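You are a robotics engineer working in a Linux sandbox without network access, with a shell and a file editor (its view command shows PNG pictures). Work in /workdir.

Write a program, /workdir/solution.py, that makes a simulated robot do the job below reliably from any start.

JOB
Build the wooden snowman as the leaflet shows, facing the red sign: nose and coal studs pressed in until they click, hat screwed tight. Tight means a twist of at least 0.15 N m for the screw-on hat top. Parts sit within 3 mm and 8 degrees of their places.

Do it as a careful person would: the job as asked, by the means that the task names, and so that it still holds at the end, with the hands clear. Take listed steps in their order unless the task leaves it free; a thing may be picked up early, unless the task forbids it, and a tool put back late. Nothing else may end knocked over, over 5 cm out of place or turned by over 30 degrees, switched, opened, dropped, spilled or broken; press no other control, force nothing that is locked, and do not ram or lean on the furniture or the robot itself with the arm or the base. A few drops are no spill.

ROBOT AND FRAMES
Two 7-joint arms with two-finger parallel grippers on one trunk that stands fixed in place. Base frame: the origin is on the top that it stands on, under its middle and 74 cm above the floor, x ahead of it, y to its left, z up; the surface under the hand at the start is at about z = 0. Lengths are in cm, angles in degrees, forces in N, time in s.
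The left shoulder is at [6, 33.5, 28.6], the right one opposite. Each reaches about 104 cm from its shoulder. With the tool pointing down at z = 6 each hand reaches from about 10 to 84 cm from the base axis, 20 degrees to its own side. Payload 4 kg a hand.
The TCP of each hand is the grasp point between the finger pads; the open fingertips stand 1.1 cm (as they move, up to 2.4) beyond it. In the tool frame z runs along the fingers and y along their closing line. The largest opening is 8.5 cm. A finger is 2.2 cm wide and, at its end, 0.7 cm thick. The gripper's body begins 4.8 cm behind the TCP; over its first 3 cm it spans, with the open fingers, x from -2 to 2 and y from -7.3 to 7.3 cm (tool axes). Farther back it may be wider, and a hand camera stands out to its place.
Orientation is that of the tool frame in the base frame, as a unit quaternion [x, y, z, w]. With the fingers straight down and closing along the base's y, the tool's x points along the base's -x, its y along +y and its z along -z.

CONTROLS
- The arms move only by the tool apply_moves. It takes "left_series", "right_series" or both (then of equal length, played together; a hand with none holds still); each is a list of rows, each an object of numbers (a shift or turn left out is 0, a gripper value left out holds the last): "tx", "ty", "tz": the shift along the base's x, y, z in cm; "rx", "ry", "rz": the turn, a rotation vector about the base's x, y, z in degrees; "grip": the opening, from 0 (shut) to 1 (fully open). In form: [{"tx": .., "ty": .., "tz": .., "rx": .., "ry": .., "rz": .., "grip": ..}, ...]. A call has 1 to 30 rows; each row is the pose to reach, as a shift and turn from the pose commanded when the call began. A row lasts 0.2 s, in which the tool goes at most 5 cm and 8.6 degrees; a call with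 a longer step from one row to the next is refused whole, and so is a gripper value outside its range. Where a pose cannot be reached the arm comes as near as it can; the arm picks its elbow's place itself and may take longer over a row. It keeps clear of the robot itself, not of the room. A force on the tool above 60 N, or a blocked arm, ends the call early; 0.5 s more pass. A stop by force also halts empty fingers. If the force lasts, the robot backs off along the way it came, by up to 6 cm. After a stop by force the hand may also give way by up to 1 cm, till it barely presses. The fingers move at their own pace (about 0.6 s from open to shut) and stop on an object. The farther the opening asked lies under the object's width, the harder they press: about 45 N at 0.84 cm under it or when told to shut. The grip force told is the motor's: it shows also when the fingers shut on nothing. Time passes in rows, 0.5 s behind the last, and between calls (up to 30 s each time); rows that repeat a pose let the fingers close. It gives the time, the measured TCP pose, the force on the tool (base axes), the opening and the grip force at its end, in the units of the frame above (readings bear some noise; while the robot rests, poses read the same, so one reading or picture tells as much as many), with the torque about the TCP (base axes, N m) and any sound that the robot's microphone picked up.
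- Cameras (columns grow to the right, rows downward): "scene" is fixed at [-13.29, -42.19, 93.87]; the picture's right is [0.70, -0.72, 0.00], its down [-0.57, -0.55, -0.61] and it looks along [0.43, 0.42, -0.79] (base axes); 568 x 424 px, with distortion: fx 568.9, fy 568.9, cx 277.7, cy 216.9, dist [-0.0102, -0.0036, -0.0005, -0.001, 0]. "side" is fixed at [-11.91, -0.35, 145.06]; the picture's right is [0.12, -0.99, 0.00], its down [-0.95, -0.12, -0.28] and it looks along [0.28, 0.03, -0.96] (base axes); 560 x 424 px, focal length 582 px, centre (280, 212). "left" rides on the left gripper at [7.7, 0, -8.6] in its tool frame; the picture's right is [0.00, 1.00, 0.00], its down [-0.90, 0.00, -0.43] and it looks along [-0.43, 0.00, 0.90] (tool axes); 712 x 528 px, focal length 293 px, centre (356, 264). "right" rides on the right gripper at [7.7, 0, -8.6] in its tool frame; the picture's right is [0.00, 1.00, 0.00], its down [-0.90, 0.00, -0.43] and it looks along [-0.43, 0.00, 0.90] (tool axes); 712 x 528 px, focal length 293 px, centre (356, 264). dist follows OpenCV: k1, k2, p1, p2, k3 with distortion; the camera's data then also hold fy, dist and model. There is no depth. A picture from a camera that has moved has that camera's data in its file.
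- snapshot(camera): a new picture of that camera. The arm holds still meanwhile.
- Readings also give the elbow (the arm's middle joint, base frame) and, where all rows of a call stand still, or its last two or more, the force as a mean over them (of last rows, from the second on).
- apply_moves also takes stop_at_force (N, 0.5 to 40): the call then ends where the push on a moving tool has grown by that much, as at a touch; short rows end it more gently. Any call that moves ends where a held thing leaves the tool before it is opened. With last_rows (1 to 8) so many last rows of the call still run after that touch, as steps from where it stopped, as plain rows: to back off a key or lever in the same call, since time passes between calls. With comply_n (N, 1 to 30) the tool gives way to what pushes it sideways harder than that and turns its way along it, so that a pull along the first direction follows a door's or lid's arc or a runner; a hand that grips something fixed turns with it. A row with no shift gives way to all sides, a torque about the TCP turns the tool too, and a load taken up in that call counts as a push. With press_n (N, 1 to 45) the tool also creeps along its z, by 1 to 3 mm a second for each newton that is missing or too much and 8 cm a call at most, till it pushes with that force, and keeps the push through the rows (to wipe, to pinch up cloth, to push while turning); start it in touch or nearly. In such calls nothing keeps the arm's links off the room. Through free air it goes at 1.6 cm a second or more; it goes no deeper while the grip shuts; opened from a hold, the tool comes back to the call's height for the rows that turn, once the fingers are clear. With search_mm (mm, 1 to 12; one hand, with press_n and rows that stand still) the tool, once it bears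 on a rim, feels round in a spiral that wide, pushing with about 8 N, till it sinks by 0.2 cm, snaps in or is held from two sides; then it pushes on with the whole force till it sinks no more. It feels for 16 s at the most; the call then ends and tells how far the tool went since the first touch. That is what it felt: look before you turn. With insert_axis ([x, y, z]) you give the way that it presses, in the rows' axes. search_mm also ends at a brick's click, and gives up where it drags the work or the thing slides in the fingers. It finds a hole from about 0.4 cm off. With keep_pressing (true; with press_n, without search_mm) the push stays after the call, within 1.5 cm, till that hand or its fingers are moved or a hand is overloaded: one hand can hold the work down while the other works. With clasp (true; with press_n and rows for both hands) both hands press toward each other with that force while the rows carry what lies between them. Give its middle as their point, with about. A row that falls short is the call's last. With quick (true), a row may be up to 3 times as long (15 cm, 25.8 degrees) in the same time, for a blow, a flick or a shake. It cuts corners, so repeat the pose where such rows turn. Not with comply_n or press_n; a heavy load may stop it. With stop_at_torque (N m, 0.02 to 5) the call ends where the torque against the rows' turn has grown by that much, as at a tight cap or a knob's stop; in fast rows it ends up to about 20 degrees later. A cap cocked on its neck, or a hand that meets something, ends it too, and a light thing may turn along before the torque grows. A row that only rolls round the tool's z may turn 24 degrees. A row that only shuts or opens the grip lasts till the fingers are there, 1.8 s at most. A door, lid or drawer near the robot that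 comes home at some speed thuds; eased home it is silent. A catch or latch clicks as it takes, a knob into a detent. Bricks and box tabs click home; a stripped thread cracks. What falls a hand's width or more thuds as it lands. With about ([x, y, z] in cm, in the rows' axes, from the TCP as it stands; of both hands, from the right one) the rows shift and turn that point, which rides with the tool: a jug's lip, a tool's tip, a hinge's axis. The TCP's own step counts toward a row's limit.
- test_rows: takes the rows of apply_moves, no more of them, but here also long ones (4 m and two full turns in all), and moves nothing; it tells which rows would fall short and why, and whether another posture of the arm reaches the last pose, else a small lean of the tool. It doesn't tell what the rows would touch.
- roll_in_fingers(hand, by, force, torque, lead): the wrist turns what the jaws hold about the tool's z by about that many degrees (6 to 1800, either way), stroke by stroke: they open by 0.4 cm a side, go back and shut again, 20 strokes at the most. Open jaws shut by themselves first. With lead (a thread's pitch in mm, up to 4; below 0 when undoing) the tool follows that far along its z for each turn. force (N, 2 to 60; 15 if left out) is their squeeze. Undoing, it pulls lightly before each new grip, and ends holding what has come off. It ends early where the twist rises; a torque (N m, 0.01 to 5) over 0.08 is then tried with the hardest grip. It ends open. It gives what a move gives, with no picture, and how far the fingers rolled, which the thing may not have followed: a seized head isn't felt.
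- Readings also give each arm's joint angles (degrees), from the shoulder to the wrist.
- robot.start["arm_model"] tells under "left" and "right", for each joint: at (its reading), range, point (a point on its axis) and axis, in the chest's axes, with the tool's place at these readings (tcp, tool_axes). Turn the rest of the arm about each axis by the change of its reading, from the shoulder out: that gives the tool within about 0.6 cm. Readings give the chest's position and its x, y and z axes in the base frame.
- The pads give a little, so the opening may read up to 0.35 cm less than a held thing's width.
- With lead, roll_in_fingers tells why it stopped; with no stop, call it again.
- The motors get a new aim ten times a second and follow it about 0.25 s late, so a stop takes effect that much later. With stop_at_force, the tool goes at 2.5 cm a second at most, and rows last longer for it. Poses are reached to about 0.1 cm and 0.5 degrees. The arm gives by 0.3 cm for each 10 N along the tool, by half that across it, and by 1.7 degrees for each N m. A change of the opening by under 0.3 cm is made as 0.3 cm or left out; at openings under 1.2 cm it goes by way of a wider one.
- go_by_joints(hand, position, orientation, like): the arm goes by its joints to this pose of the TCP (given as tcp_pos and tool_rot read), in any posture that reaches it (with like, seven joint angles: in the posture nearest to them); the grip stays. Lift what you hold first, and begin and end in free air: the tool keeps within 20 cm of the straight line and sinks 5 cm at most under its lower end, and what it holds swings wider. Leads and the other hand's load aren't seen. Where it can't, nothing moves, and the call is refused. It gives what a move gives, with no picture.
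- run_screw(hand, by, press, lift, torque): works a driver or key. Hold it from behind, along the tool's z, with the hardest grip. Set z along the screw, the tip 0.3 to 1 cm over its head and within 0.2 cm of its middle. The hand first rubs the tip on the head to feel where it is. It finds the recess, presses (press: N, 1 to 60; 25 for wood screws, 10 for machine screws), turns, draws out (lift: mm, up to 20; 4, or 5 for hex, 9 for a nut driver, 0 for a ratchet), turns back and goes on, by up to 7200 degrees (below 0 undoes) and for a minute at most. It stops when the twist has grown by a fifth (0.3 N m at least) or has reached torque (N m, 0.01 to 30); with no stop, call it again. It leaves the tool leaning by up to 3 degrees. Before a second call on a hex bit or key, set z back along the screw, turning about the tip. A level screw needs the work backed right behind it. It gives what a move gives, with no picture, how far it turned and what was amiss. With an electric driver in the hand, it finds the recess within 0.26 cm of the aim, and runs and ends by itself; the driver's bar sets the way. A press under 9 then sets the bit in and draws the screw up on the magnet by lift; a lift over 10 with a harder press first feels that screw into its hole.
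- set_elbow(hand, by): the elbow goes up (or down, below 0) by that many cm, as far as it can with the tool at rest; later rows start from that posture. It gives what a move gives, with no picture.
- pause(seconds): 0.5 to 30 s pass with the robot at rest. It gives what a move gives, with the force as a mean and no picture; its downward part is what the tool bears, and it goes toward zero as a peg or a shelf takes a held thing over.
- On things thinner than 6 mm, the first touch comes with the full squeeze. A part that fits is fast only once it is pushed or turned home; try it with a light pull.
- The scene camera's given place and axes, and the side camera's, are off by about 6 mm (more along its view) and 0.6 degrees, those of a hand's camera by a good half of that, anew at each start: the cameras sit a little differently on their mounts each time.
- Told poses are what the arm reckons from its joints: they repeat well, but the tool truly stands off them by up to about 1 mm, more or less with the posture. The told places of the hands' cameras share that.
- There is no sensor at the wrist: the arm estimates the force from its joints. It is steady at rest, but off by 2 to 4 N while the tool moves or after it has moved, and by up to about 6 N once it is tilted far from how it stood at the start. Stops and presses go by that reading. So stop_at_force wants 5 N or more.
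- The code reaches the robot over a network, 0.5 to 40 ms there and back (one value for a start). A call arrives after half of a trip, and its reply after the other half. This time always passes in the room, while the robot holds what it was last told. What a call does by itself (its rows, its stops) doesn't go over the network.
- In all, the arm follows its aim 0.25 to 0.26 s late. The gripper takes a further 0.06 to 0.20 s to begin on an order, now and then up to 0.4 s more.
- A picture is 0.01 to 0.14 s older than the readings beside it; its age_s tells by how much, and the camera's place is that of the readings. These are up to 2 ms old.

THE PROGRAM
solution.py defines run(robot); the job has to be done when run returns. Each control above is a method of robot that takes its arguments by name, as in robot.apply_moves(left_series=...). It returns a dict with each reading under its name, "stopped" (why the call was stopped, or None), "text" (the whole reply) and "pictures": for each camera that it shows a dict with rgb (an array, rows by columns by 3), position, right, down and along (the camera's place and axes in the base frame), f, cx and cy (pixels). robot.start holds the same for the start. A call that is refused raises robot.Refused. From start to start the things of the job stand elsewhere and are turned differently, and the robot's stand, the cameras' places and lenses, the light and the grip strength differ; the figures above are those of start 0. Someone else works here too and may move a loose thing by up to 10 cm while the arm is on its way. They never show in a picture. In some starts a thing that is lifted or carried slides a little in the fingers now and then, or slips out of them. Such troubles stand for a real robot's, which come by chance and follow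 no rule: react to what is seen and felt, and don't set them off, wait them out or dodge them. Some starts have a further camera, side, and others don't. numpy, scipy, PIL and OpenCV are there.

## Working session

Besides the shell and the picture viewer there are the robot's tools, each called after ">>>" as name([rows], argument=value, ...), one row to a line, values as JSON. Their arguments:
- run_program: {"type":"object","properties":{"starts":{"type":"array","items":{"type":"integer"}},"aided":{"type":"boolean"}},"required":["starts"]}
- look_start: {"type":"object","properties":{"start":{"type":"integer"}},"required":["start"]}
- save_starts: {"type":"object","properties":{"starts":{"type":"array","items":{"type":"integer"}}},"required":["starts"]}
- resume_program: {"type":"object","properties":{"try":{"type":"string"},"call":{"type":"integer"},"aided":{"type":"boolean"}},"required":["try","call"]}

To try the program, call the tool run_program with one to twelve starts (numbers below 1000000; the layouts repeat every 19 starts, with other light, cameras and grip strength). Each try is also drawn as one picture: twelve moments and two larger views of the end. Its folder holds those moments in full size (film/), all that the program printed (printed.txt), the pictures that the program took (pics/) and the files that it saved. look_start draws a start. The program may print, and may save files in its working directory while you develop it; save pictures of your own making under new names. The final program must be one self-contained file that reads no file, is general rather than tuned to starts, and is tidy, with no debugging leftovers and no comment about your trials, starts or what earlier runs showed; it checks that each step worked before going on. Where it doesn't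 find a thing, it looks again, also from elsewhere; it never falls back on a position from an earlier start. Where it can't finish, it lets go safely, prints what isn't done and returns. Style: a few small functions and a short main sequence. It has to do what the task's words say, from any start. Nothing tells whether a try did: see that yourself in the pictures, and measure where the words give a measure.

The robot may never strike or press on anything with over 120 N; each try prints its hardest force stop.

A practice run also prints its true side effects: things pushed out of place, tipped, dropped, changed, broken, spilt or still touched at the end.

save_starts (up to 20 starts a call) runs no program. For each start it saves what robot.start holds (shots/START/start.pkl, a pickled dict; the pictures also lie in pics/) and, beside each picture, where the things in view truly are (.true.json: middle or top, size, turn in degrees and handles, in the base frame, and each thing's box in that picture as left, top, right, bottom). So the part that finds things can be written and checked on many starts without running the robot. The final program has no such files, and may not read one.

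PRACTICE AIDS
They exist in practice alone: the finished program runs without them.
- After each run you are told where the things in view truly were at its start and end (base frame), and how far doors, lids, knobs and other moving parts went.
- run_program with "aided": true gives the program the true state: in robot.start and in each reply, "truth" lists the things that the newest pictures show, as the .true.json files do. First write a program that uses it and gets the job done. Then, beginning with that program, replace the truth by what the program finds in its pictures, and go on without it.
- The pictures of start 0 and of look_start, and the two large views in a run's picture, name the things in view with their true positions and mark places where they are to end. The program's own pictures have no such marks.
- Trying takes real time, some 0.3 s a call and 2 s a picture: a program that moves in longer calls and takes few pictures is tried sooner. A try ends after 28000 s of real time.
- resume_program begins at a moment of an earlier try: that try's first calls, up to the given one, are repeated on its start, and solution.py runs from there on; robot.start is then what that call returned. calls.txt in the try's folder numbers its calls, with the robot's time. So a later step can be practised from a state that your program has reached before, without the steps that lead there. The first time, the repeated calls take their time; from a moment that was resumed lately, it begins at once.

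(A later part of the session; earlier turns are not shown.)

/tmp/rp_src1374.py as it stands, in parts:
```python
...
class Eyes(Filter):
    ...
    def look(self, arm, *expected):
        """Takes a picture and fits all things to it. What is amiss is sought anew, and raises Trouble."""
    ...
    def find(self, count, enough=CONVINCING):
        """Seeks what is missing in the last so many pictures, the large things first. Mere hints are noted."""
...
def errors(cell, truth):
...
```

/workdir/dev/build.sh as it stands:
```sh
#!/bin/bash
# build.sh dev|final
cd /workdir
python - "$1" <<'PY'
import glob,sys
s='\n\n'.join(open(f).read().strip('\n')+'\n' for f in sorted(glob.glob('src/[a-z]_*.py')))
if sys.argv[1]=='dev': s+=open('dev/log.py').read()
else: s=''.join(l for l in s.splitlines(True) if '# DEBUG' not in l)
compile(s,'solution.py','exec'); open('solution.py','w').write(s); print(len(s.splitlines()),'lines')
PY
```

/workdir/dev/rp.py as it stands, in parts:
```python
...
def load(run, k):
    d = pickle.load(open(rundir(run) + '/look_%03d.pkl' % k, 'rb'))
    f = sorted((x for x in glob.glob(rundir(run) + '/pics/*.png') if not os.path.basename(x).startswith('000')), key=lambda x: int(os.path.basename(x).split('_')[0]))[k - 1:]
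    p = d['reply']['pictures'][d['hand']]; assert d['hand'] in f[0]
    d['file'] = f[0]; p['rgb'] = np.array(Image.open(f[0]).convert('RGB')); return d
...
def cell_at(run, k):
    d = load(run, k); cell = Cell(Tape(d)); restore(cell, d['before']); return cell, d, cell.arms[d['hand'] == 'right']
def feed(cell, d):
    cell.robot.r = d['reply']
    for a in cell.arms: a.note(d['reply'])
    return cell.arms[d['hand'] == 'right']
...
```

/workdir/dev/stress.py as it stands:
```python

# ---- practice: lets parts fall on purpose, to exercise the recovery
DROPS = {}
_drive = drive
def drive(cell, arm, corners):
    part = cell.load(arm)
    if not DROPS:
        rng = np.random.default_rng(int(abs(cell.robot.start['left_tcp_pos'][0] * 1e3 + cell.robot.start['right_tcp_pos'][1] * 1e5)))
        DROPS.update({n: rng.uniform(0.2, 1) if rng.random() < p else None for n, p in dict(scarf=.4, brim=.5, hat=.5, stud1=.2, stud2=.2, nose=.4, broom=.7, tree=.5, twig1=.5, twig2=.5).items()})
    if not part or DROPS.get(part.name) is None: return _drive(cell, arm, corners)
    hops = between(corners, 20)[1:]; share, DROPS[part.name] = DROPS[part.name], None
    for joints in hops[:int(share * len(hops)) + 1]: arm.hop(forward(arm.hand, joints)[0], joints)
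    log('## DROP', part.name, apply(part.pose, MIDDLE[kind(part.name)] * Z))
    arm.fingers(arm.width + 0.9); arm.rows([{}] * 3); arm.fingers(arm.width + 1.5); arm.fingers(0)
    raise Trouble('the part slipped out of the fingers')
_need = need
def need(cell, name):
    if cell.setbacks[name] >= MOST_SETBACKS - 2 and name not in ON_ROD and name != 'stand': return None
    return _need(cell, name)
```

```bash
cd /workdir/dev; grep -E '^(>>|!!)|locate|err|way to get' ../runs/031_start413/log.txt | cut -c1-140 | head -60
```

```text
>> search twig2
   locate twig2 -0.5 4.6 -1.5
>> fetch twig2
>> set_aside twig2
>> nudge twig2
   way to get at the twig left 0.09 z [ 0.13 -0.48 -0.87] x [-0.22  0.84 -0.5 ]
     err tree[0.18 0.18 0.15]7 twig2[-0.15 -0.01 -0.04]-0
!! set_aside the twig could not be gripped as it lay
>> search twig2
>> survey
     err tree[0.17 0.16 0.14]6
   locate twig2 0.3 3.7
>> fetch twig2
>> set_aside twig2
>> nudge twig2
   way to get at the twig left 0.91 z [ 0.13 -0.48 -0.87] x [-0.22  0.84 -0.5 ]
     err twig2[-0.2   0.28  0.14]-3
!! set_aside the twig could not be gripped as it lay
>> search twig2
   locate twig2 -0.6 4.4
>> fetch twig2
>> take twig2
     err twig2[-0.06  0.01  0.27]6
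>> insert twig2
     err middle[ 0.04 -0.09  0.05]0 twig2*[ 0.06 -0.02 -0.13]-1
     err twig2*[ 0.06 -0.04 -0.1 ]-0
     err middle[ 0.04 -0.09  0.05]0 twig2*[ 0.12 -0.02 -0.12]-0
     err twig2*[ 0.12 -0.13 -0.1 ]-0
     err middle[ 0.04 -0.09  0.05]0 twig2*[ 0.12 -0.11 -0.06]-0
     err twig2*[ 0.08 -0.09 -0.05]-0
>> hold_stand
     err twig2[ 0.06 -0.16 -0.06]-1
>> inspect stand
     err big[ 0.04 -0.   -0.  ]1 middle[0.05 0.01 0.05]0
     err big[ 0.04 -0.   -0.  ]1 middle[0.06 0.01 0.05]-0
     err big[ 0.04  0.   -0.  ]1 middle[0.06 0.02 0.05]0
     err big[ 0.04  0.   -0.  ]1 middle[0.06 0.02 0.05]0
>> clear_away
```

```bash
cd /workdir; for f in runs/029_*/log.txt runs/03*/log.txt; do echo $f $(tail -1 $f) $(grep -c '] look' $f) $(tail -1 $(dirname $f)/calls.txt); done; ps aux | grep python | grep -v grep | head -3; diff -rq src /tmp/src_029
```

```text
runs/029_start400/log.txt cpu 258.08966377900003 real 3544.291920900345 145 867 1808.2 s go_by_joints
runs/029_start402/log.txt cpu 241.020518599 real 3473.7867510318756 157 925 1829.8 s go_by_joints
runs/029_start404/log.txt cpu 258.298124285 real 3981.5022478103638 162 997 1982.0 s go_by_joints
runs/029_start407/log.txt cpu 273.115780232 real 3810.160348176956 162 999 2082.6 s go_by_joints
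runs/029_start409/log.txt cpu 209.10150929300002 real 3409.541214942932 139 793 1625.8 s go_by_joints
runs/029_start412/log.txt cpu 320.90247082 real 3482.5622742176056 153 860 1849.0 s go_by_joints
runs/029_start413/log.txt cpu 462.662275079 real 4169.575724363327 170 1083 2187.2 s go_by_joints
runs/029_start414/log.txt cpu 225.223158581 real 2769.2575738430023 98 627 1327.0 s go_by_joints
runs/029_start415/log.txt cpu 219.48618109900002 real 3434.0201392173767 154 900 1744.2 s go_by_joints
runs/029_start416/log.txt cpu 278.41384809199997 real 4099.892755746841 169 1006 2071.4 s go_by_joints
runs/029_start417/log.txt cpu 227.877419272 real 3631.603410959244 155 886 1758.7 s go_by_joints
runs/029_start418/log.txt cpu 265.589408054 real 3708.9136896133423 156 954 1952.0 s go_by_joints
runs/030_start412/log.txt cpu 50.253885884 real 287.84174394607544 16 861 1756.5 s go_by_joints
runs/031_start413/log.txt cpu 101.71067339400001 real 603.0940549373627 24 1215 2504.7 s go_by_joints
Files src/c_kit.py and /tmp/src_029/c_kit.py differ
Files src/f_1look.py and /tmp/src_029/f_1look.py differ
Files src/f_2find.py and /tmp/src_029/f_2find.py differ
Files src/f_3eyes.py and /tmp/src_029/f_3eyes.py differ
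Files src/h_job.py and /tmp/src_029/h_job.py differ
```

```bash
cd /workdir/dev; export OMP_NUM_THREADS=1; rm -f stress.py; ./build.sh dev; (time timeout 400 python dry.py 9 | tail -3) > /tmp/dry9.txt 2>&1 &
cd /workdir/dev; export OMP_NUM_THREADS=1; cat > t41.py <<'E'
import rp
from rp import *
rp.log=lambda *a:None
for run in sys.argv[1:]:
    cell,d,arm=cell_at(run,1)
    for k in range(1,7): d=load(run,k); cell.eyes.look(feed(cell,d))
    rec={}; old=rp.locate
    def loc(cell,pictures,name,handled):
        f=old(cell,pictures,name,handled); rec[name]=f.merit; return f
    rp.locate=loc; t=time.time(); cell.eyes.find(6); rp.locate=old
    T=[t_ for k in range(1,7) for t_ in load(run,k)['reply']['truth']]; E=errors(cell,T)
    print(run,'%.0fs'%(time.time()-t),*['%s %.1f/%.1f/%.0f'%(n,rec[n],*( (norm(E[n][0]),E[n][1]) if n in E else (-1,0))) for n in ('tree','broom','twig1','twig2','nose','stud1','stud2')],flush=True)
E
timeout 300 python t41.py 029:414 029:404 029:412 026:316 029:415; wait; cat /tmp/dry9.txt
```

```text
2082 lines
029:414 42s tree 5.2/0.1/0 broom 3.9/0.1/0 twig1 3.0/0.1/0 twig2 3.2/0.1/0 nose 2.7/0.1/-4 stud1 3.0/0.1/-4 stud2 2.4/-1.0/0
029:404 42s tree 6.2/0.1/0 broom 4.8/0.1/0 twig1 3.5/0.1/0 twig2 3.1/0.1/0 nose 5.9/0.2/-2 stud1 3.9/0.1/-0 stud2 3.3/0.0/1
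029:412 39s tree 5.4/0.2/0 broom 5.2/0.3/0 twig1 5.1/0.2/0 twig2 4.7/0.3/0 nose 6.5/0.3/-3 stud1 5.6/0.1/-0 stud2 3.3/0.3/-1
026:316 41s tree 5.9/0.2/0 broom 4.3/0.3/0 twig1 3.8/0.2/0 twig2 3.4/0.2/0 nose 4.7/0.2/1 stud1 3.4/0.1/-3 stud2 3.1/0.1/-3
029:415 37s tree 4.7/0.1/0 broom 4.0/0.1/0 twig1 4.3/0.1/0 twig2 3.6/0.1/0 nose 6.4/0.1/-2 stud1 4.7/0.1/0 stud2 4.3/0.0/-1
== layout 9
the snowman is built
   sim 1043 cpu 65 aside {'stand': 1} unreach 0 trees 3 pics 137 high []

real	1m5.733s
user	0m58.424s
sys	0m1.891s
```

```bash
cd /workdir; wc -l solution.py; grep -c 'DEV ONLY' solution.py; grep -c '_resumed\|DROPS' solution.py; ls runs | tail -3
```

```text
2082 solution.py
1
0
029_start418
030_start412
031_start413
```

>>> run_program(starts=[414,419,420,421,422,423,424,425,426,427,428,429], aided=true)

```text
start 414: the program ran to its end; ended at 1896 s after 951 calls; force stops 0; side effects: none; picture: runs/032_start414/film.png
truly, at the start (base frame, cm): snowman stand middle [34.2, -4.1, 9.3], turned -89.0 degrees; big snowball middle [19.3, 4.3, 2.7], turned -70.0 degrees; middle snowball middle [21.1, 20.2, 2.3], turned -72.0 degrees; snowman head middle [32.4, 14.8, 1.9], turned -92.0 degrees; knitted scarf ring middle [44.1, 20.3, 0.5], turned -32.0 degrees; top hat brim middle [18.0, -39.9, 0.6], turned -174.0 degrees; twig arm middle [42.2, -23.6, 3.5], turned 1.0 degrees; twig arm middle [42.3, -28.6, 3.5], turned 1.0 degrees; little fir tree middle [46.1, -9.6, 3.6], turned 23.0 degrees; toy broom middle [42.6, -39.6, 4.8], turned -89.0 degrees; screw-on hat top middle [28.5, -20.8, 1.2], turned 166.0 degrees; carrot nose middle [49.5, -33.8, 0.6], turned -130.0 degrees; coal stud middle [37.3, -13.9, 0.7], turned 90.0 degrees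; coal stud middle [23.1, -14.2, 0.7], turned -170.0 degrees; snowman leaflet middle [60.4, -2.9, 13.3], turned -91.0 degrees; peg board middle [39.6, -31.6, 0.9], turned -89.0 degrees
truly, at the end (base frame, cm): snowman stand middle [31.9, 13.3, 9.3], turned -70.0 degrees; big snowball middle [31.9, 13.3, 4.5], turned -73.0 degrees; middle snowball middle [31.9, 13.3, 9.4], turned -72.0 degrees; snowman head middle [31.9, 13.4, 14.4], turned -70.0 degrees; knitted scarf ring middle [31.8, 13.3, 12.1], turned 16.0 degrees; top hat brim middle [31.9, 13.4, 16.8], turned -139.0 degrees; twig arm middle [32.9, 10.0, 11.7], turned -35.0 degrees; twig arm middle [30.8, 16.6, 11.7], turned -34.0 degrees; little fir tree middle [30.7, 18.3, 4.2], turned 162.0 degrees; toy broom middle [32.1, 8.1, 4.9], turned -137.0 degrees; screw-on hat top middle [31.9, 13.3, 18.6], turned 34.0 degrees; carrot nose middle [29.2, 12.4, 14.4], turned -70.0 degrees; coal stud middle [29.5, 12.6, 9.4], turned -72.0 degrees; coal stud middle [29.2, 12.5, 4.5], turned -73.0 degrees
stand: the stand is not in sight
the snowman is built

start 419: the program ran to its end; ended at 1928 s after 951 calls; force stops 0; side effects: none; picture: runs/032_start419/film.png
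truly, at the start (base frame, cm): snowman stand middle [30.7, 9.4, 9.3], turned -60.0 degrees; big snowball middle [21.2, 26.9, 2.7], turned -88.0 degrees; middle snowball middle [29.1, 36.6, 2.3], turned -120.0 degrees; snowman head middle [27.9, 26.4, 1.9], turned -85.0 degrees; knitted scarf ring middle [41.3, 35.8, 0.5], turned -108.0 degrees; top hat brim middle [9.2, 18.8, 0.6], turned -133.0 degrees; twig arm middle [35.7, -8.2, 3.5], turned 1.0 degrees; twig arm middle [35.7, -13.2, 3.5], turned 1.0 degrees; little fir tree middle [8.8, 5.3, 3.6], turned -118.0 degrees; toy broom middle [35.9, -24.2, 4.8], turned -89.0 degrees; screw-on hat top middle [21.0, -12.6, 1.2], turned 34.0 degrees; carrot nose middle [6.5, -6.6, 0.6], turned 14.0 degrees; coal stud middle [38.8, 24.5, 0.7], turned -150.0 degrees; coal stud middle [14.8, -2.8, 0.7], turned 140.0 degrees; snowman leaflet middle [54.4, 7.2, 13.3], turned -87.0 degrees; peg board middle [33.0, -16.3, 0.9], turned -89.0 degrees
truly, at the end (base frame, cm): snowman stand middle [31.9, 14.0, 9.3], turned -70.0 degrees; big snowball middle [32.0, 14.0, 4.5], turned -68.0 degrees; middle snowball middle [32.0, 14.0, 9.4], turned -70.0 degrees; snowman head middle [32.0, 14.0, 14.4], turned -71.0 degrees; knitted scarf ring middle [31.9, 14.0, 12.1], turned -147.0 degrees; top hat brim middle [31.9, 14.0, 16.8], turned -143.0 degrees; twig arm middle [33.1, 10.8, 11.7], turned 4.0 degrees; twig arm middle [30.7, 17.2, 11.8], turned -1.0 degrees; little fir tree middle [30.7, 19.0, 4.2], turned -54.0 degrees; toy broom middle [32.2, 8.8, 4.9], turned 95.0 degrees; screw-on hat top middle [31.9, 14.0, 18.6], turned 172.0 degrees; carrot nose middle [29.3, 13.1, 14.4], turned 109.0 degrees; coal stud middle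 [29.7, 13.2, 9.4], turned -70.0 degrees; coal stud middle [29.4, 13.0, 4.5], turned -68.0 degrees; carousel pillar middle [37.5, -76.0, 7.1], turned -90.0 degrees
nose: the nose could not be gripped as it lay
nose: the nose could not be gripped as it lay
the snowman is built

start 420: the program ran to its end; ended at 1764 s after 884 calls; force stops 0; side effects: none; picture: runs/032_start420/film.png
truly, at the start (base frame, cm): snowman stand middle [30.7, 1.5, 9.3], turned -84.0 degrees; big snowball middle [17.3, 15.8, 2.7], turned -96.0 degrees; middle snowball middle [34.4, 35.1, 2.3], turned -116.0 degrees; snowman head middle [33.5, 19.9, 1.9], turned -60.0 degrees; knitted scarf ring middle [45.3, 35.9, 0.5], turned -33.0 degrees; top hat brim middle [31.4, -39.8, 0.6], turned 61.0 degrees; twig arm middle [41.2, -12.0, 3.5], turned -2.0 degrees; twig arm middle [41.0, -17.0, 3.5], turned -2.0 degrees; little fir tree middle [16.5, -5.2, 3.6], turned 121.0 degrees; toy broom middle [40.7, -28.0, 4.8], turned -92.0 degrees; screw-on hat top middle [21.5, -29.6, 1.2], turned -84.0 degrees; carrot nose middle [48.5, -8.8, 0.6], turned 45.0 degrees; coal stud middle [17.9, -19.6, 0.7], turned 148.0 degrees; coal stud middle [43.7, -2.4, 0.7], turned 161.0 degrees; snowman leaflet middle [61.6, 10.4, 13.3], turned -91.0 degrees; peg board middle [38.1, -19.9, 0.9], turned -92.0 degrees
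truly, at the end (base frame, cm): snowman stand middle [33.0, 7.8, 9.3], turned -73.0 degrees; big snowball middle [33.0, 7.8, 4.5], turned -73.0 degrees; middle snowball middle [33.0, 7.8, 9.4], turned -73.0 degrees; snowman head middle [33.0, 7.8, 14.4], turned -73.0 degrees; knitted scarf ring middle [33.0, 7.7, 12.1], turned -113.0 degrees; top hat brim middle [32.9, 7.8, 16.8], turned -13.0 degrees; twig arm middle [34.0, 4.5, 11.7], turned -72.0 degrees; twig arm middle [32.0, 11.1, 11.7], turned -75.0 degrees; little fir tree middle [32.1, 12.8, 4.2], turned 178.0 degrees; toy broom middle [33.0, 2.5, 4.9], turned 164.0 degrees; screw-on hat top middle [33.0, 7.8, 18.6], turned 163.0 degrees; carrot nose middle [30.2, 6.9, 14.4], turned -73.0 degrees; coal stud middle [30.7, 7.1, 9.4], turned -73.0 degrees; coal stud middle [30.3, 7.0, 4.5], turned -73.0 degrees
nose: the nose did not go in
the snowman is built

start 421: the program ran to its end; ended at 2051 s after 879 calls; force stops 0; side effects: none; picture: runs/032_start421/film.png
truly, at the start (base frame, cm): snowman stand middle [19.6, 0.6, 9.3], turned -72.0 degrees; big snowball middle [16.4, 17.8, 2.7], turned -34.0 degrees; middle snowball middle [23.7, 28.6, 2.3], turned -128.0 degrees; snowman head middle [30.3, 14.6, 1.9], turned -105.0 degrees; knitted scarf ring middle [31.6, 27.3, 0.5], turned 85.0 degrees; top hat brim middle [16.3, -18.1, 0.6], turned -72.0 degrees; twig arm middle [43.2, -1.3, 3.5], turned -9.0 degrees; twig arm middle [42.5, -6.2, 3.5], turned -9.0 degrees; little fir tree middle [37.9, -25.0, 3.6], turned -4.0 degrees; toy broom middle [40.8, -17.1, 4.8], turned -99.0 degrees; screw-on hat top middle [23.1, -19.0, 1.2], turned -68.0 degrees; carrot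 nose middle [40.9, 18.9, 0.6], turned 127.0 degrees; coal stud middle [19.7, -12.1, 0.7], turned -115.0 degrees; coal stud middle [29.0, -23.6, 0.7], turned 76.0 degrees; snowman leaflet middle [59.4, 10.5, 13.3], turned -85.0 degrees; peg board middle [39.3, -8.8, 0.9], turned -99.0 degrees
truly, at the end (base frame, cm): snowman stand middle [32.2, 14.0, 9.3], turned -66.0 degrees; big snowball middle [32.3, 14.0, 4.5], turned -66.0 degrees; middle snowball middle [32.3, 14.1, 9.4], turned -68.0 degrees; snowman head middle [32.3, 14.1, 14.4], turned -67.0 degrees; knitted scarf ring middle [32.2, 14.0, 12.1], turned -172.0 degrees; top hat brim middle [32.3, 14.1, 16.8], turned 124.0 degrees; twig arm middle [43.2, -1.3, 3.5], turned -9.0 degrees; twig arm middle [42.5, -6.2, 3.5], turned -9.0 degrees; little fir tree middle [33.8, -28.4, 1.2], turned -68.0 degrees; toy broom middle [40.8, -17.1, 4.8], turned -99.0 degrees; screw-on hat top middle [32.2, 14.0, 18.6], turned -142.0 degrees; carrot nose middle [40.9, 18.9, 0.6], turned 127.0 degrees; coal stud middle [27.7, 14.1, 2.8], turned 155.0 degrees; coal stud middle [29.7, 12.9, 4.5], turned -66.0 degrees
stud1: not where it should be: stud1
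stud1: the stud is not in sight
stud1: the stud is not in sight
stud2: the stud could not be gripped as it lay
stud2: not where it should be: tree
stud2: the stud is not in sight
stud2: the stud is not in sight
stud2: the stud is not in sight
stud2: the stud is not in sight
stud2: the stud is not in sight
stud2: the stud is not in sight
stud2: the stud is not in sight
stud2: the stud is not in sight
stud2: the stud is not in sight
stud2: the stud is not in sight
stud2: the stud is not in sight
stud2: the stud is not in sight
not done: stud2, nose, broom, tree, twig1, twig2

start 422: the program ran to its end; ended at 1758 s after 892 calls; force stops 0; side effects: none; picture: runs/032_start422/film.png
truly, at the start (base frame, cm): snowman stand middle [23.0, 13.0, 9.3], turned -85.0 degrees; big snowball middle [13.6, 26.4, 2.7], turned -88.0 degrees; middle snowball middle [26.8, 35.5, 2.3], turned -144.0 degrees; snowman head middle [38.2, 22.8, 1.9], turned -41.0 degrees; knitted scarf ring middle [40.7, 36.8, 0.5], turned 88.0 degrees; top hat brim middle [37.8, -2.9, 0.6], turned 92.0 degrees; twig arm middle [29.7, -7.1, 3.5], turned -4.0 degrees; twig arm middle [29.4, -12.1, 3.5], turned -4.0 degrees; little fir tree middle [10.9, 8.5, 3.6], turned 0.0 degrees; toy broom middle [28.7, -23.0, 4.8], turned -94.0 degrees; screw-on hat top middle [31.1, -29.9, 1.2], turned -29.0 degrees; carrot nose middle [38.0, 4.9, 0.6], turned 25.0 degrees; coal stud middle [38.0, 12.1, 0.7], turned 117.0 degrees; coal stud middle [15.5, -12.8, 0.7], turned -56.0 degrees; snowman leaflet middle [56.3, 9.1, 13.3], turned -89.0 degrees; peg board middle [26.4, -14.9, 0.9], turned -94.0 degrees
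truly, at the end (base frame, cm): snowman stand middle [28.3, 13.9, 9.3], turned -69.0 degrees; big snowball middle [28.4, 13.9, 4.5], turned -69.0 degrees; middle snowball middle [28.3, 13.9, 9.4], turned -68.0 degrees; snowman head middle [28.3, 13.9, 14.4], turned -70.0 degrees; knitted scarf ring middle [28.3, 13.9, 12.1], turned 57.0 degrees; top hat brim middle [28.3, 13.9, 16.8], turned 66.0 degrees; twig arm middle [29.6, 10.7, 11.7], turned -69.0 degrees; twig arm middle [27.0, 17.1, 11.8], turned 40.0 degrees; little fir tree middle [27.1, 18.9, 4.2], turned 111.0 degrees; toy broom middle [28.6, 8.7, 4.9], turned -126.0 degrees; screw-on hat top middle [28.3, 13.9, 18.6], turned -154.0 degrees; carrot nose middle [25.6, 12.9, 14.4], turned -70.0 degrees; coal stud middle [25.7, 12.9, 4.5], turned -69.0 degrees; coal stud middle [26.1, 13.0, 9.4], turned -68.0 degrees; carousel pillar middle [37.5, -76.0, 7.1], turned -90.0 degrees
the snowman is built

start 423: the program ran to its end; ended at 2298 s after 1086 calls; force stops 0; side effects: none; picture: runs/032_start423/film.png
truly, at the start (base frame, cm): snowman stand middle [21.4, -6.1, 9.3], turned 4.0 degrees; big snowball middle [17.0, 7.6, 2.7], turned -72.0 degrees; middle snowball middle [31.9, 20.1, 2.3], turned -88.0 degrees; snowman head middle [21.8, 16.6, 1.9], turned -67.0 degrees; knitted scarf ring middle [12.0, 23.5, 0.5], turned -151.0 degrees; top hat brim middle [21.5, -36.2, 0.6], turned 115.0 degrees; twig arm middle [38.2, -18.8, 3.5], turned -5.0 degrees; twig arm middle [37.7, -23.7, 3.5], turned -5.0 degrees; little fir tree middle [33.3, 9.9, 3.6], turned 34.0 degrees; toy broom middle [36.7, -34.7, 4.8], turned -95.0 degrees; screw-on hat top middle [55.0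, -28.8, 1.2], turned 162.0 degrees; carrot nose middle [23.0, -25.3, 0.6], turned -1.0 degrees; coal stud middle [32.6, -44.4, 0.7], turned -55.0 degrees; coal stud middle [22.3, -18.5, 0.7], turned -132.0 degrees; snowman leaflet middle [55.5, 2.0, 13.3], turned -85.0 degrees; peg board middle [34.7, -26.5, 0.9], turned -95.0 degrees
truly, at the end (base frame, cm): snowman stand middle [32.0, 6.9, 9.3], turned -70.0 degrees; big snowball middle [32.0, 6.9, 4.5], turned -69.0 degrees; middle snowball middle [32.0, 6.9, 9.4], turned -69.0 degrees; snowman head middle [32.0, 6.9, 14.4], turned -68.0 degrees; knitted scarf ring middle [32.0, 6.9, 12.1], turned -85.0 degrees; top hat brim middle [32.0, 6.9, 16.8], turned 23.0 degrees; twig arm middle [38.2, -18.8, 3.5], turned -5.0 degrees; twig arm middle [37.7, -23.7, 3.5], turned -5.0 degrees; little fir tree middle [23.9, -9.7, 1.2], turned 162.0 degrees; toy broom middle [32.3, 1.6, 4.9], turned -179.0 degrees; screw-on hat top middle [32.0, 6.9, 18.6], turned -13.0 degrees; carrot nose middle [29.3, 5.8, 14.4], turned -68.0 degrees; coal stud middle [29.4, 5.9, 4.5], turned -69.0 degrees; coal stud middle [29.8, 6.0, 9.4], turned -69.0 degrees
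scarf: the part slipped out of the fingers
hat: not where it should be: hat
hat: not where it should be: tree, hat
tree: the tree has shifted in the fingers
DEV TIME CAP
not done: tree, twig1, twig2

start 424: the program ran to its end; ended at 2206 s after 1096 calls; force stops 0; side effects: none; picture: runs/032_start424/film.png
truly, at the start (base frame, cm): snowman stand middle [6.8, 16.1, 9.3], turned -153.0 degrees; big snowball middle [17.1, 32.0, 2.7], turned -55.0 degrees; middle snowball middle [14.6, 46.1, 2.3], turned -89.0 degrees; snowman head middle [33.6, 31.0, 1.9], turned -46.0 degrees; knitted scarf ring middle [39.2, 41.5, 0.5], turned 19.0 degrees; top hat brim middle [8.7, -2.7, 0.6], turned -71.0 degrees; twig arm middle [33.7, 4.5, 3.5], turned 2.0 degrees; twig arm middle [33.8, -0.5, 3.5], turned 2.0 degrees; little fir tree middle [27.5, 23.8, 3.6], turned 161.0 degrees; toy broom middle [34.2, -11.5, 4.8], turned -88.0 degrees; screw-on hat top middle [20.4, -4.1, 1.2], turned 84.0 degrees; carrot nose middle [21.8, 14.2, 0.6], turned 136.0 degrees; coal stud middle [32.8, 24.4, 0.7], turned 53.0 degrees; coal stud middle [31.2, 12.6, 0.7], turned 61.0 degrees; peg board middle [31.1, -3.6, 0.9], turned -88.0 degrees; snowman leaflet middle [54.3, 13.5, 13.3], turned -88.0 degrees
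truly, at the end (base frame, cm): snowman stand middle [32.4, 19.1, 9.3], turned -70.0 degrees; big snowball middle [32.5, 19.2, 4.5], turned -71.0 degrees; middle snowball middle [32.4, 19.1, 9.4], turned -70.0 degrees; snowman head middle [32.4, 19.1, 14.4], turned -70.0 degrees; knitted scarf ring middle [32.4, 19.1, 12.1], turned 24.0 degrees; top hat brim middle [32.4, 19.1, 16.8], turned 40.0 degrees; twig arm middle [31.2, 22.4, 11.7], turned -8.0 degrees; twig arm middle [33.6, 15.9, 11.7], turned -133.0 degrees; little fir tree middle [31.2, 24.1, 4.2], turned 51.0 degrees; toy broom middle [32.6, 13.9, 4.9], turned 172.0 degrees; screw-on hat top middle [32.4, 19.1, 18.6], turned -133.0 degrees; carrot nose middle [29.7, 18.2, 14.4], turned 110.0 degrees; coal stud middle [30.1, 18.3, 9.4], turned -70.0 degrees; coal stud middle [29.8, 18.2, 4.5], turned 109.0 degrees; carousel pillar middle [37.5, -66.0, 7.1], turned -90.0 degrees; carousel pillar middle [37.5, -70.7, 7.1], turned -90.0 degrees
stand: the part slipped out of the fingers
stand: the fingers missed the stud
stand: the tree could not be gripped as it lay
nose: the nose did not go in
nose: not where it should be: nose
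nose: the nose could not be gripped as it lay
the snowman is built

start 425: the program ran to its end; ended at 1711 s after 858 calls; force stops 0; side effects: none; picture: runs/032_start425/film.png
truly, at the start (base frame, cm): snowman stand middle [18.6, 2.2, 9.3], turned -85.0 degrees; big snowball middle [23.0, 22.1, 2.7], turned -85.0 degrees; middle snowball middle [40.9, 28.1, 2.3], turned -89.0 degrees; snowman head middle [33.5, 26.4, 1.9], turned -48.0 degrees; knitted scarf ring middle [39.5, 9.6, 0.5], turned 0.0 degrees; top hat brim middle [34.1, -3.6, 0.6], turned -168.0 degrees; twig arm middle [40.7, -12.6, 3.5], turned -15.0 degrees; twig arm middle [39.4, -17.4, 3.5], turned -15.0 degrees; little fir tree middle [42.2, 15.0, 3.6], turned -84.0 degrees; toy broom middle [36.6, -28.0, 4.8], turned -105.0 degrees; screw-on hat top middle [15.0, -13.8, 1.2], turned 142.0 degrees; carrot nose middle [37.7, 3.7, 0.6], turned 107.0 degrees; coal stud middle [32.5, 3.1, 0.7], turned -21.0 degrees; coal stud middle [21.3, -11.1, 0.7], turned -140.0 degrees; snowman leaflet middle [57.9, 8.1, 13.3], turned -91.0 degrees; peg board middle [36.0, -19.6, 0.9], turned -105.0 degrees
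truly, at the end (base frame, cm): snowman stand middle [34.8, 14.9, 9.3], turned -68.0 degrees; big snowball middle [34.9, 14.8, 4.5], turned -68.0 degrees; middle snowball middle [34.9, 14.8, 9.4], turned -69.0 degrees; snowman head middle [34.8, 14.9, 14.4], turned -66.0 degrees; knitted scarf ring middle [34.8, 14.9, 12.1], turned 81.0 degrees; top hat brim middle [34.8, 14.9, 16.8], turned -35.0 degrees; twig arm middle [36.1, 11.6, 11.7], turned -69.0 degrees; twig arm middle [33.6, 18.0, 11.7], turned -9.0 degrees; little fir tree middle [33.5, 19.8, 4.2], turned -169.0 degrees; toy broom middle [35.3, 9.6, 4.9], turned -53.0 degrees; screw-on hat top middle [34.8, 14.9, 18.6], turned -93.0 degrees; carrot nose middle [32.2, 13.7, 14.4], turned -66.0 degrees; coal stud middle [32.3, 13.8, 4.5], turned -68.0 degrees; coal stud middle [32.6, 13.9, 9.4], turned -69.0 degrees
middle: the middle has shifted in the fingers
middle: the middle has shifted in the fingers
head: the head did not go in
the snowman is built

start 426: the program ran to its end; ended at 1995 s after 1024 calls; force stops 0; side effects: none; picture: runs/032_start426/film.png
truly, at the start (base frame, cm): snowman stand middle [13.6, 10.9, 9.3], turned 84.0 degrees; big snowball middle [19.7, 25.6, 2.7], turned -45.0 degrees; middle snowball middle [21.7, 34.7, 2.3], turned -80.0 degrees; snowman head middle [29.7, 26.5, 1.9], turned -45.0 degrees; knitted scarf ring middle [28.2, 5.7, 0.5], turned 17.0 degrees; top hat brim middle [21.3, -2.6, 0.6], turned 24.0 degrees; twig arm middle [35.3, -3.5, 3.5], turned 8.0 degrees; twig arm middle [36.0, -8.5, 3.5], turned 8.0 degrees; little fir tree middle [40.3, 4.4, 3.6], turned 155.0 degrees; toy broom middle [37.5, -19.4, 4.8], turned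 -82.0 degrees; screw-on hat top middle [7.5, -13.7, 1.2], turned 120.0 degrees; carrot nose middle [39.5, 11.4, 0.6], turned 70.0 degrees; coal stud middle [13.4, -4.8, 0.7], turned -81.0 degrees; coal stud middle [31.5, 11.2, 0.7], turned -36.0 degrees; peg board middle [33.6, -11.8, 0.9], turned -82.0 degrees; snowman leaflet middle [55.0, 14.4, 13.3], turned -87.0 degrees
truly, at the end (base frame, cm): snowman stand middle [33.3, 21.1, 9.3], turned -72.0 degrees; big snowball middle [33.3, 21.0, 4.5], turned -73.0 degrees; middle snowball middle [33.3, 21.1, 9.4], turned -70.0 degrees; snowman head middle [33.3, 21.1, 14.4], turned -71.0 degrees; knitted scarf ring middle [33.3, 21.1, 12.1], turned 11.0 degrees; top hat brim middle [33.2, 21.1, 16.8], turned 34.0 degrees; twig arm middle [34.4, 17.8, 11.7], turned -112.0 degrees; twig arm middle [32.0, 24.3, 11.7], turned -130.0 degrees; little fir tree middle [32.2, 26.1, 4.2], turned -59.0 degrees; toy broom middle [33.3, 15.8, 4.9], turned 110.0 degrees; screw-on hat top middle [33.3, 21.1, 18.6], turned -16.0 degrees; carrot nose middle [30.6, 20.1, 14.4], turned -71.0 degrees; coal stud middle [30.6, 20.2, 4.5], turned -73.0 degrees; coal stud middle [31.0, 20.2, 9.4], turned -70.0 degrees; carousel pillar middle [37.5, -76.0, 7.1], turned -90.0 degrees
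stud2: the stud could not be gripped as it lay
the snowman is built

start 427: the program ran to its end; ended at 2111 s after 1031 calls; force stops 0; side effects: none; picture: runs/032_start427/film.png
truly, at the start (base frame, cm): snowman stand middle [33.0, 7.1, 9.3], turned -174.0 degrees; big snowball middle [18.5, 11.8, 2.7], turned -85.0 degrees; middle snowball middle [20.2, 25.7, 2.3], turned -126.0 degrees; snowman head middle [36.9, 24.7, 1.9], turned -54.0 degrees; knitted scarf ring middle [44.5, 33.6, 0.5], turned -110.0 degrees; top hat brim middle [16.6, 4.2, 0.6], turned -78.0 degrees; twig arm middle [44.7, -9.8, 3.5], turned 0.0 degrees; twig arm middle [44.8, -14.8, 3.5], turned 0.0 degrees; little fir tree middle [30.4, -19.2, 3.6], turned -26.0 degrees; toy broom middle [44.8, -25.8, 4.8], turned -90.0 degrees; screw-on hat top middle [16.0, -10.0, 1.2], turned 15.0 degrees; carrot nose middle [28.1, -5.5, 0.6], turned 95.0 degrees; coal stud middle [33.9, -32.3, 0.7], turned -142.0 degrees; coal stud middle [43.9, -4.3, 0.7], turned -58.0 degrees; snowman leaflet middle [61.1, 4.2, 13.3], turned -91.0 degrees; peg board middle [42.0, -17.8, 0.9], turned -90.0 degrees
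truly, at the end (base frame, cm): snowman stand middle [33.1, 13.1, 9.3], turned -69.0 degrees; big snowball middle [33.2, 13.1, 4.5], turned -69.0 degrees; middle snowball middle [33.2, 13.1, 9.4], turned -70.0 degrees; snowman head middle [33.2, 13.1, 14.4], turned -72.0 degrees; knitted scarf ring middle [33.1, 13.1, 12.1], turned 164.0 degrees; top hat brim middle [33.1, 13.1, 16.8], turned -87.0 degrees; twig arm middle [34.4, 9.8, 11.7], turned 9.0 degrees; twig arm middle [32.0, 16.3, 11.7], turned -8.0 degrees; little fir tree middle [31.9, 18.0, 4.2], turned 8.0 degrees; toy broom middle [33.4, 7.8, 4.9], turned 5.0 degrees; screw-on hat top middle [33.1, 13.1, 18.6], turned 32.0 degrees; carrot nose middle [30.4, 12.2, 14.4], turned -72.0 degrees; coal stud middle [30.9, 12.2, 9.4], turned -70.0 degrees; coal stud middle [30.5, 12.1, 4.5], turned -69.0 degrees
big: the part slipped out of the fingers
nose: the part slipped out of the fingers
nose: the part slipped out of the fingers
nose: there is no way to get at the nose
nose: the part slipped out of the fingers
nose: the fingers missed the nose
the snowman is built

start 428: the program ran to its end; ended at 1852 s after 900 calls; force stops 0; side effects: none; picture: runs/032_start428/film.png
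truly, at the start (base frame, cm): snowman stand middle [26.9, 13.1, 9.3], turned -4.0 degrees; big snowball middle [21.5, 27.3, 2.7], turned -83.0 degrees; middle snowball middle [29.7, 33.8, 2.3], turned -95.0 degrees; snowman head middle [32.3, 25.4, 1.9], turned -62.0 degrees; knitted scarf ring middle [12.5, 26.1, 0.5], turned -7.0 degrees; top hat brim middle [10.1, -1.6, 0.6], turned -41.0 degrees; twig arm middle [35.4, -6.3, 3.5], turned -4.0 degrees; twig arm middle [35.1, -11.3, 3.5], turned -4.0 degrees; little fir tree middle [17.9, -19.5, 3.6], turned 63.0 degrees; toy broom middle [34.3, -22.3, 4.8], turned -94.0 degrees; screw-on hat top middle [8.0, 8.8, 1.2], turned -165.0 degrees; carrot nose middle [46.7, -17.1, 0.6], turned -128.0 degrees; coal stud middle [37.0, 6.7, 0.7], turned -63.0 degrees; coal stud middle [17.2, 15.6, 0.7], turned 95.0 degrees; snowman leaflet middle [52.9, 18.8, 13.3], turned -96.0 degrees; peg board middle [32.1, -14.1, 0.9], turned -94.0 degrees
truly, at the end (base frame, cm): snowman stand middle [28.9, 12.9, 9.3], turned -71.0 degrees; big snowball middle [28.9, 12.9, 4.5], turned -72.0 degrees; middle snowball middle [28.9, 12.9, 9.4], turned -70.0 degrees; snowman head middle [28.9, 12.9, 14.4], turned -71.0 degrees; knitted scarf ring middle [28.9, 12.8, 12.1], turned -41.0 degrees; top hat brim middle [28.9, 12.8, 16.8], turned -21.0 degrees; twig arm middle [30.1, 9.6, 11.7], turned -9.0 degrees; twig arm middle [27.7, 16.1, 11.7], turned 148.0 degrees; little fir tree middle [27.7, 17.9, 4.2], turned 156.0 degrees; toy broom middle [29.0, 7.6, 4.9], turned 166.0 degrees; screw-on hat top middle [28.9, 12.9, 18.6], turned 89.0 degrees; carrot nose middle [26.2, 12.0, 14.4], turned -71.0 degrees; coal stud middle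 [26.6, 12.0, 9.4], turned -70.0 degrees; coal stud middle [26.2, 12.0, 4.5], turned -72.0 degrees; carousel pillar middle [37.5, -76.0, 7.1], turned -90.0 degrees
twig2: the part slipped out of the fingers
the snowman is built

start 429: the program ran to its end; ended at 1745 s after 895 calls; force stops 0; side effects: none; picture: runs/032_start429/film.png
truly, at the start (base frame, cm): snowman stand middle [22.6, 11.4, 9.3], turned 20.0 degrees; big snowball middle [20.0, 26.3, 2.7], turned -92.0 degrees; middle snowball middle [19.8, 35.1, 2.3], turned -94.0 degrees; snowman head middle [43.8, 28.2, 1.9], turned -68.0 degrees; knitted scarf ring middle [45.0, 11.1, 0.5], turned 12.0 degrees; top hat brim middle [38.6, 19.4, 0.6], turned 14.0 degrees; twig arm middle [42.4, -5.7, 3.5], turned -3.0 degrees; twig arm middle [42.1, -10.7, 3.5], turned -3.0 degrees; little fir tree middle [37.1, 2.4, 3.6], turned -158.0 degrees; toy broom middle [41.5, -21.6, 4.8], turned -93.0 degrees; screw-on hat top middle [38.5, 10.8, 1.2], turned -83.0 degrees; carrot nose middle [17.0, -12.2, 0.6], turned 127.0 degrees; coal stud middle [20.1, 0.4, 0.7], turned 0.0 degrees; coal stud middle [40.4, -29.7, 0.7], turned 7.0 degrees; peg board middle [39.1, -13.5, 0.9], turned -93.0 degrees; snowman leaflet middle [60.9, 10.2, 13.3], turned -88.0 degrees
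truly, at the end (base frame, cm): snowman stand middle [26.1, 14.1, 9.3], turned -71.0 degrees; big snowball middle [26.1, 14.1, 4.5], turned -71.0 degrees; middle snowball middle [26.2, 14.1, 9.4], turned -70.0 degrees; snowman head middle [26.1, 14.1, 14.4], turned -73.0 degrees; knitted scarf ring middle [26.1, 14.1, 12.1], turned 17.0 degrees; top hat brim middle [26.1, 14.1, 16.8], turned -5.0 degrees; twig arm middle [27.3, 10.8, 11.7], turned -70.0 degrees; twig arm middle [25.0, 17.3, 11.7], turned -71.0 degrees; little fir tree middle [25.0, 19.1, 4.2], turned -86.0 degrees; toy broom middle [26.2, 8.8, 4.9], turned 136.0 degrees; screw-on hat top middle [26.1, 14.1, 18.6], turned 83.0 degrees; carrot nose middle [23.4, 13.3, 14.4], turned -73.0 degrees; coal stud middle [23.4, 13.2, 4.5], turned -71.0 degrees; coal stud middle [23.9, 13.3, 9.4], turned -70.0 degrees
the snowman is built
```

```bash
cd /workdir; for s in 421; do echo == $s; grep -nE '^(>>|!!)|locate|see .*\*|way to get' runs/032_start$s/log.txt | sed -n '/stud1/,$p' | awk '/fetch stud1/{f=1} f' | cut -c1-120 | head -110; done
```

```text
== 421
643:>> fetch stud1
645:>> take stud1
651:     see stud1 * 1 0.71 0.17 31 0.90
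658:>> insert stud1
673:     see stand * 1 0.96 0.00 161 0.86
675:     see big * 1 0.82 0.00 63 0.95
682:     see stand * 1 0.96 0.00 152 0.89
684:     see big * 1 0.82 0.00 63 0.94
691:     see stand * 1 0.96 0.00 147 0.89
693:     see big * 1 0.82 0.00 63 0.94
698:>> hold_stand
717:     see stand * 0 0.93 0.00 63 0.94
718:     see stud1 * 1 0.29 0.00 28 0.21
719:   locate stud1 1.3 1.3 0.9 -0.4
721:!! insert not where it should be: stud1
722:>> search stud1
742:   locate stud1 1.2 1.1 1.1 -1.1
743:!! search the stud is not in sight
744:>> search stud1
745:>> survey
780:   locate stud1 1.6 1.4 1.3 -1.5
781:!! search the stud is not in sight
782:>> search stud1
793:   locate stud1 1.5 1.1 0.9 -0.0
794:>> fetch stud1
797:>> set_aside stud1
800:>> take stud1
816:     see stud1 * 1 0.77 0.13 32 0.94
823:>> put_down stud1
842:     see stud1 * 1 0.70 0.19 31 0.97
844:>> fetch stud1
846:>> take stud1
854:     see stud1 * 1 0.73 0.16 32 0.91
861:>> insert stud1
877:     see stand * 1 0.95 0.00 155 0.79
879:     see big * 1 0.83 0.00 64 1.00
886:     see stand * 1 0.95 0.00 146 0.78
888:     see big * 1 0.82 0.00 64 1.00
895:     see stand * 1 0.95 0.00 141 0.79
897:     see big * 1 0.82 0.00 64 0.97
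902:>> hold_stand
917:     see stand * 0 0.92 0.01 70 0.89
918:     see stud1 * 1 0.78 0.00 35 1.00
920:>> click_in stud1
935:     see stand * 1 0.97 0.00 186 0.78
936:     see stud1 * 1 0.59 0.00 19 0.84
947:     see stand * 1 0.97 0.00 176 0.68
948:     see stud1 * 1 0.59 0.00 19 0.74
950:>> fetch stud2
952:>> set_aside stud2
1023:>> nudge stud2
1024:   way to get at the stud right 0.74 z [-0.48  0.13 -0.87] x [ 0.84 -0.22 -0.5 ]
1035:     see stud2 * 1 0.37 0.54 27 0.52
1039:!! set_aside the stud could not be gripped as it lay
1041:>> search stud2
1042:>> survey
1048:   locate tree 0.9 3.2 3.2
1049:   locate stud2 1.1 1.4 0.6
1050:!! survey not where it should be: tree
1051:>> search stud2
1060:   locate stud2 0.8 0.9 0.7
1061:!! search the stud is not in sight
1062:>> search stud2
1063:>> survey
1100:   locate stud2 0.7 0.8 0.5
1101:!! search the stud is not in sight
1102:>> search stud2
1103:>> survey
1139:   locate stud2 1.2 1.2 1.1
1140:!! search the stud is not in sight
1141:>> search stud2
1157:   locate stud2 0.5 0.3 0.4
1158:!! search the stud is not in sight
1159:>> search stud2
1160:>> survey
1200:   locate stud2 0.7 0.7 0.7
1201:!! search the stud is not in sight
1202:>> search stud2
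1203:>> survey
1235:   locate stud2 0.6 0.3 0.7
1236:!! search the stud is not in sight
1237:>> search stud2
1238:>> survey
1271:   locate stud2 1.1 1.0 0.6
1272:!! search the stud is not in sight
1273:>> search stud2
1290:   locate stud2 0.6 0.7 0.4
1291:!! search the stud is not in sight
1292:>> search stud2
1293:>> survey
1327:   locate stud2 1.5 1.4 0.3
1328:!! search the stud is not in sight
1329:>> search stud2
1344:   locate stud2 0.8 0.6 0.7
1345:!! search the stud is not in sight
1346:>> search stud2
1347:>> survey
1382:   locate stud2 0.9 0.7 0.2
1383:!! search the stud is not in sight
1384:>> search stud2
1385:>> survey
1422:   locate stud2 0.3 0.4 1.1
1423:!! search the stud is not in sight
1424:>> clear_away
```

```bash
cd /workdir; for s in 423; do echo == $s; grep -nE '^(>>|!!)|locate|way to get' runs/032_start$s/log.txt | awk '/insert brim/{f=1} f' | cut -c1-120 | head -80; done; tail -1 runs/032_start423/log.txt
```

```text
== 423
508:>> insert brim
563:>> face big
580:>> fetch hat
582:>> take hat
605:>> insert hat
646:>> hold_stand
658:>> screw_tight hat
670:>> hold_stand
684:   locate hat 2.1 2.5 -1.9
686:!! screw_tight not where it should be: hat
689:>> fetch hat
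691:>> set_aside hat
740:>> take hat
763:>> put_down hat
780:>> fetch hat
782:>> set_aside hat
797:>> take hat
810:>> put_down hat
830:>> fetch hat
832:>> take hat
845:>> insert hat
879:>> hold_stand
890:>> screw_tight hat
899:>> hold_stand
944:   locate hat 2.6 3.1 -1.0
945:   locate tree 1.5 3.0 2.9
947:!! screw_tight not where it should be: tree, hat
948:>> fetch hat
950:>> set_aside hat
1000:>> take hat
1016:>> put_down hat
1033:>> fetch hat
1035:>> set_aside hat
1050:>> take hat
1063:>> put_down hat
1085:>> fetch hat
1087:>> take hat
1100:>> insert hat
1138:>> hold_stand
1159:>> screw_tight hat
1177:>> hold_stand
1216:>> fetch stud1
1219:>> take stud1
1236:>> insert stud1
1283:>> hold_stand
1301:>> click_in stud1
1328:>> fetch stud2
1330:>> set_aside stud2
1333:>> take stud2
1360:>> put_down stud2
1377:>> fetch stud2
1379:>> take stud2
1398:>> insert stud2
1438:>> hold_stand
1458:>> click_in stud2
1485:>> fetch nose
1487:>> set_aside nose
1490:>> take nose
1518:>> put_down nose
1535:>> fetch nose
1537:>> take nose
1556:>> insert nose
1598:>> hold_stand
1617:>> click_in nose
1643:>> fetch broom
1645:>> take broom
1660:>> insert broom
1709:>> fetch tree
1711:>> take tree
1735:>> insert tree
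1774:!! insert the tree has shifted in the fingers
1776:>> insert tree
1777:>> put_down tree
1806:>> clear_away
cpu 276.105743118 real 4604.480473995209
```

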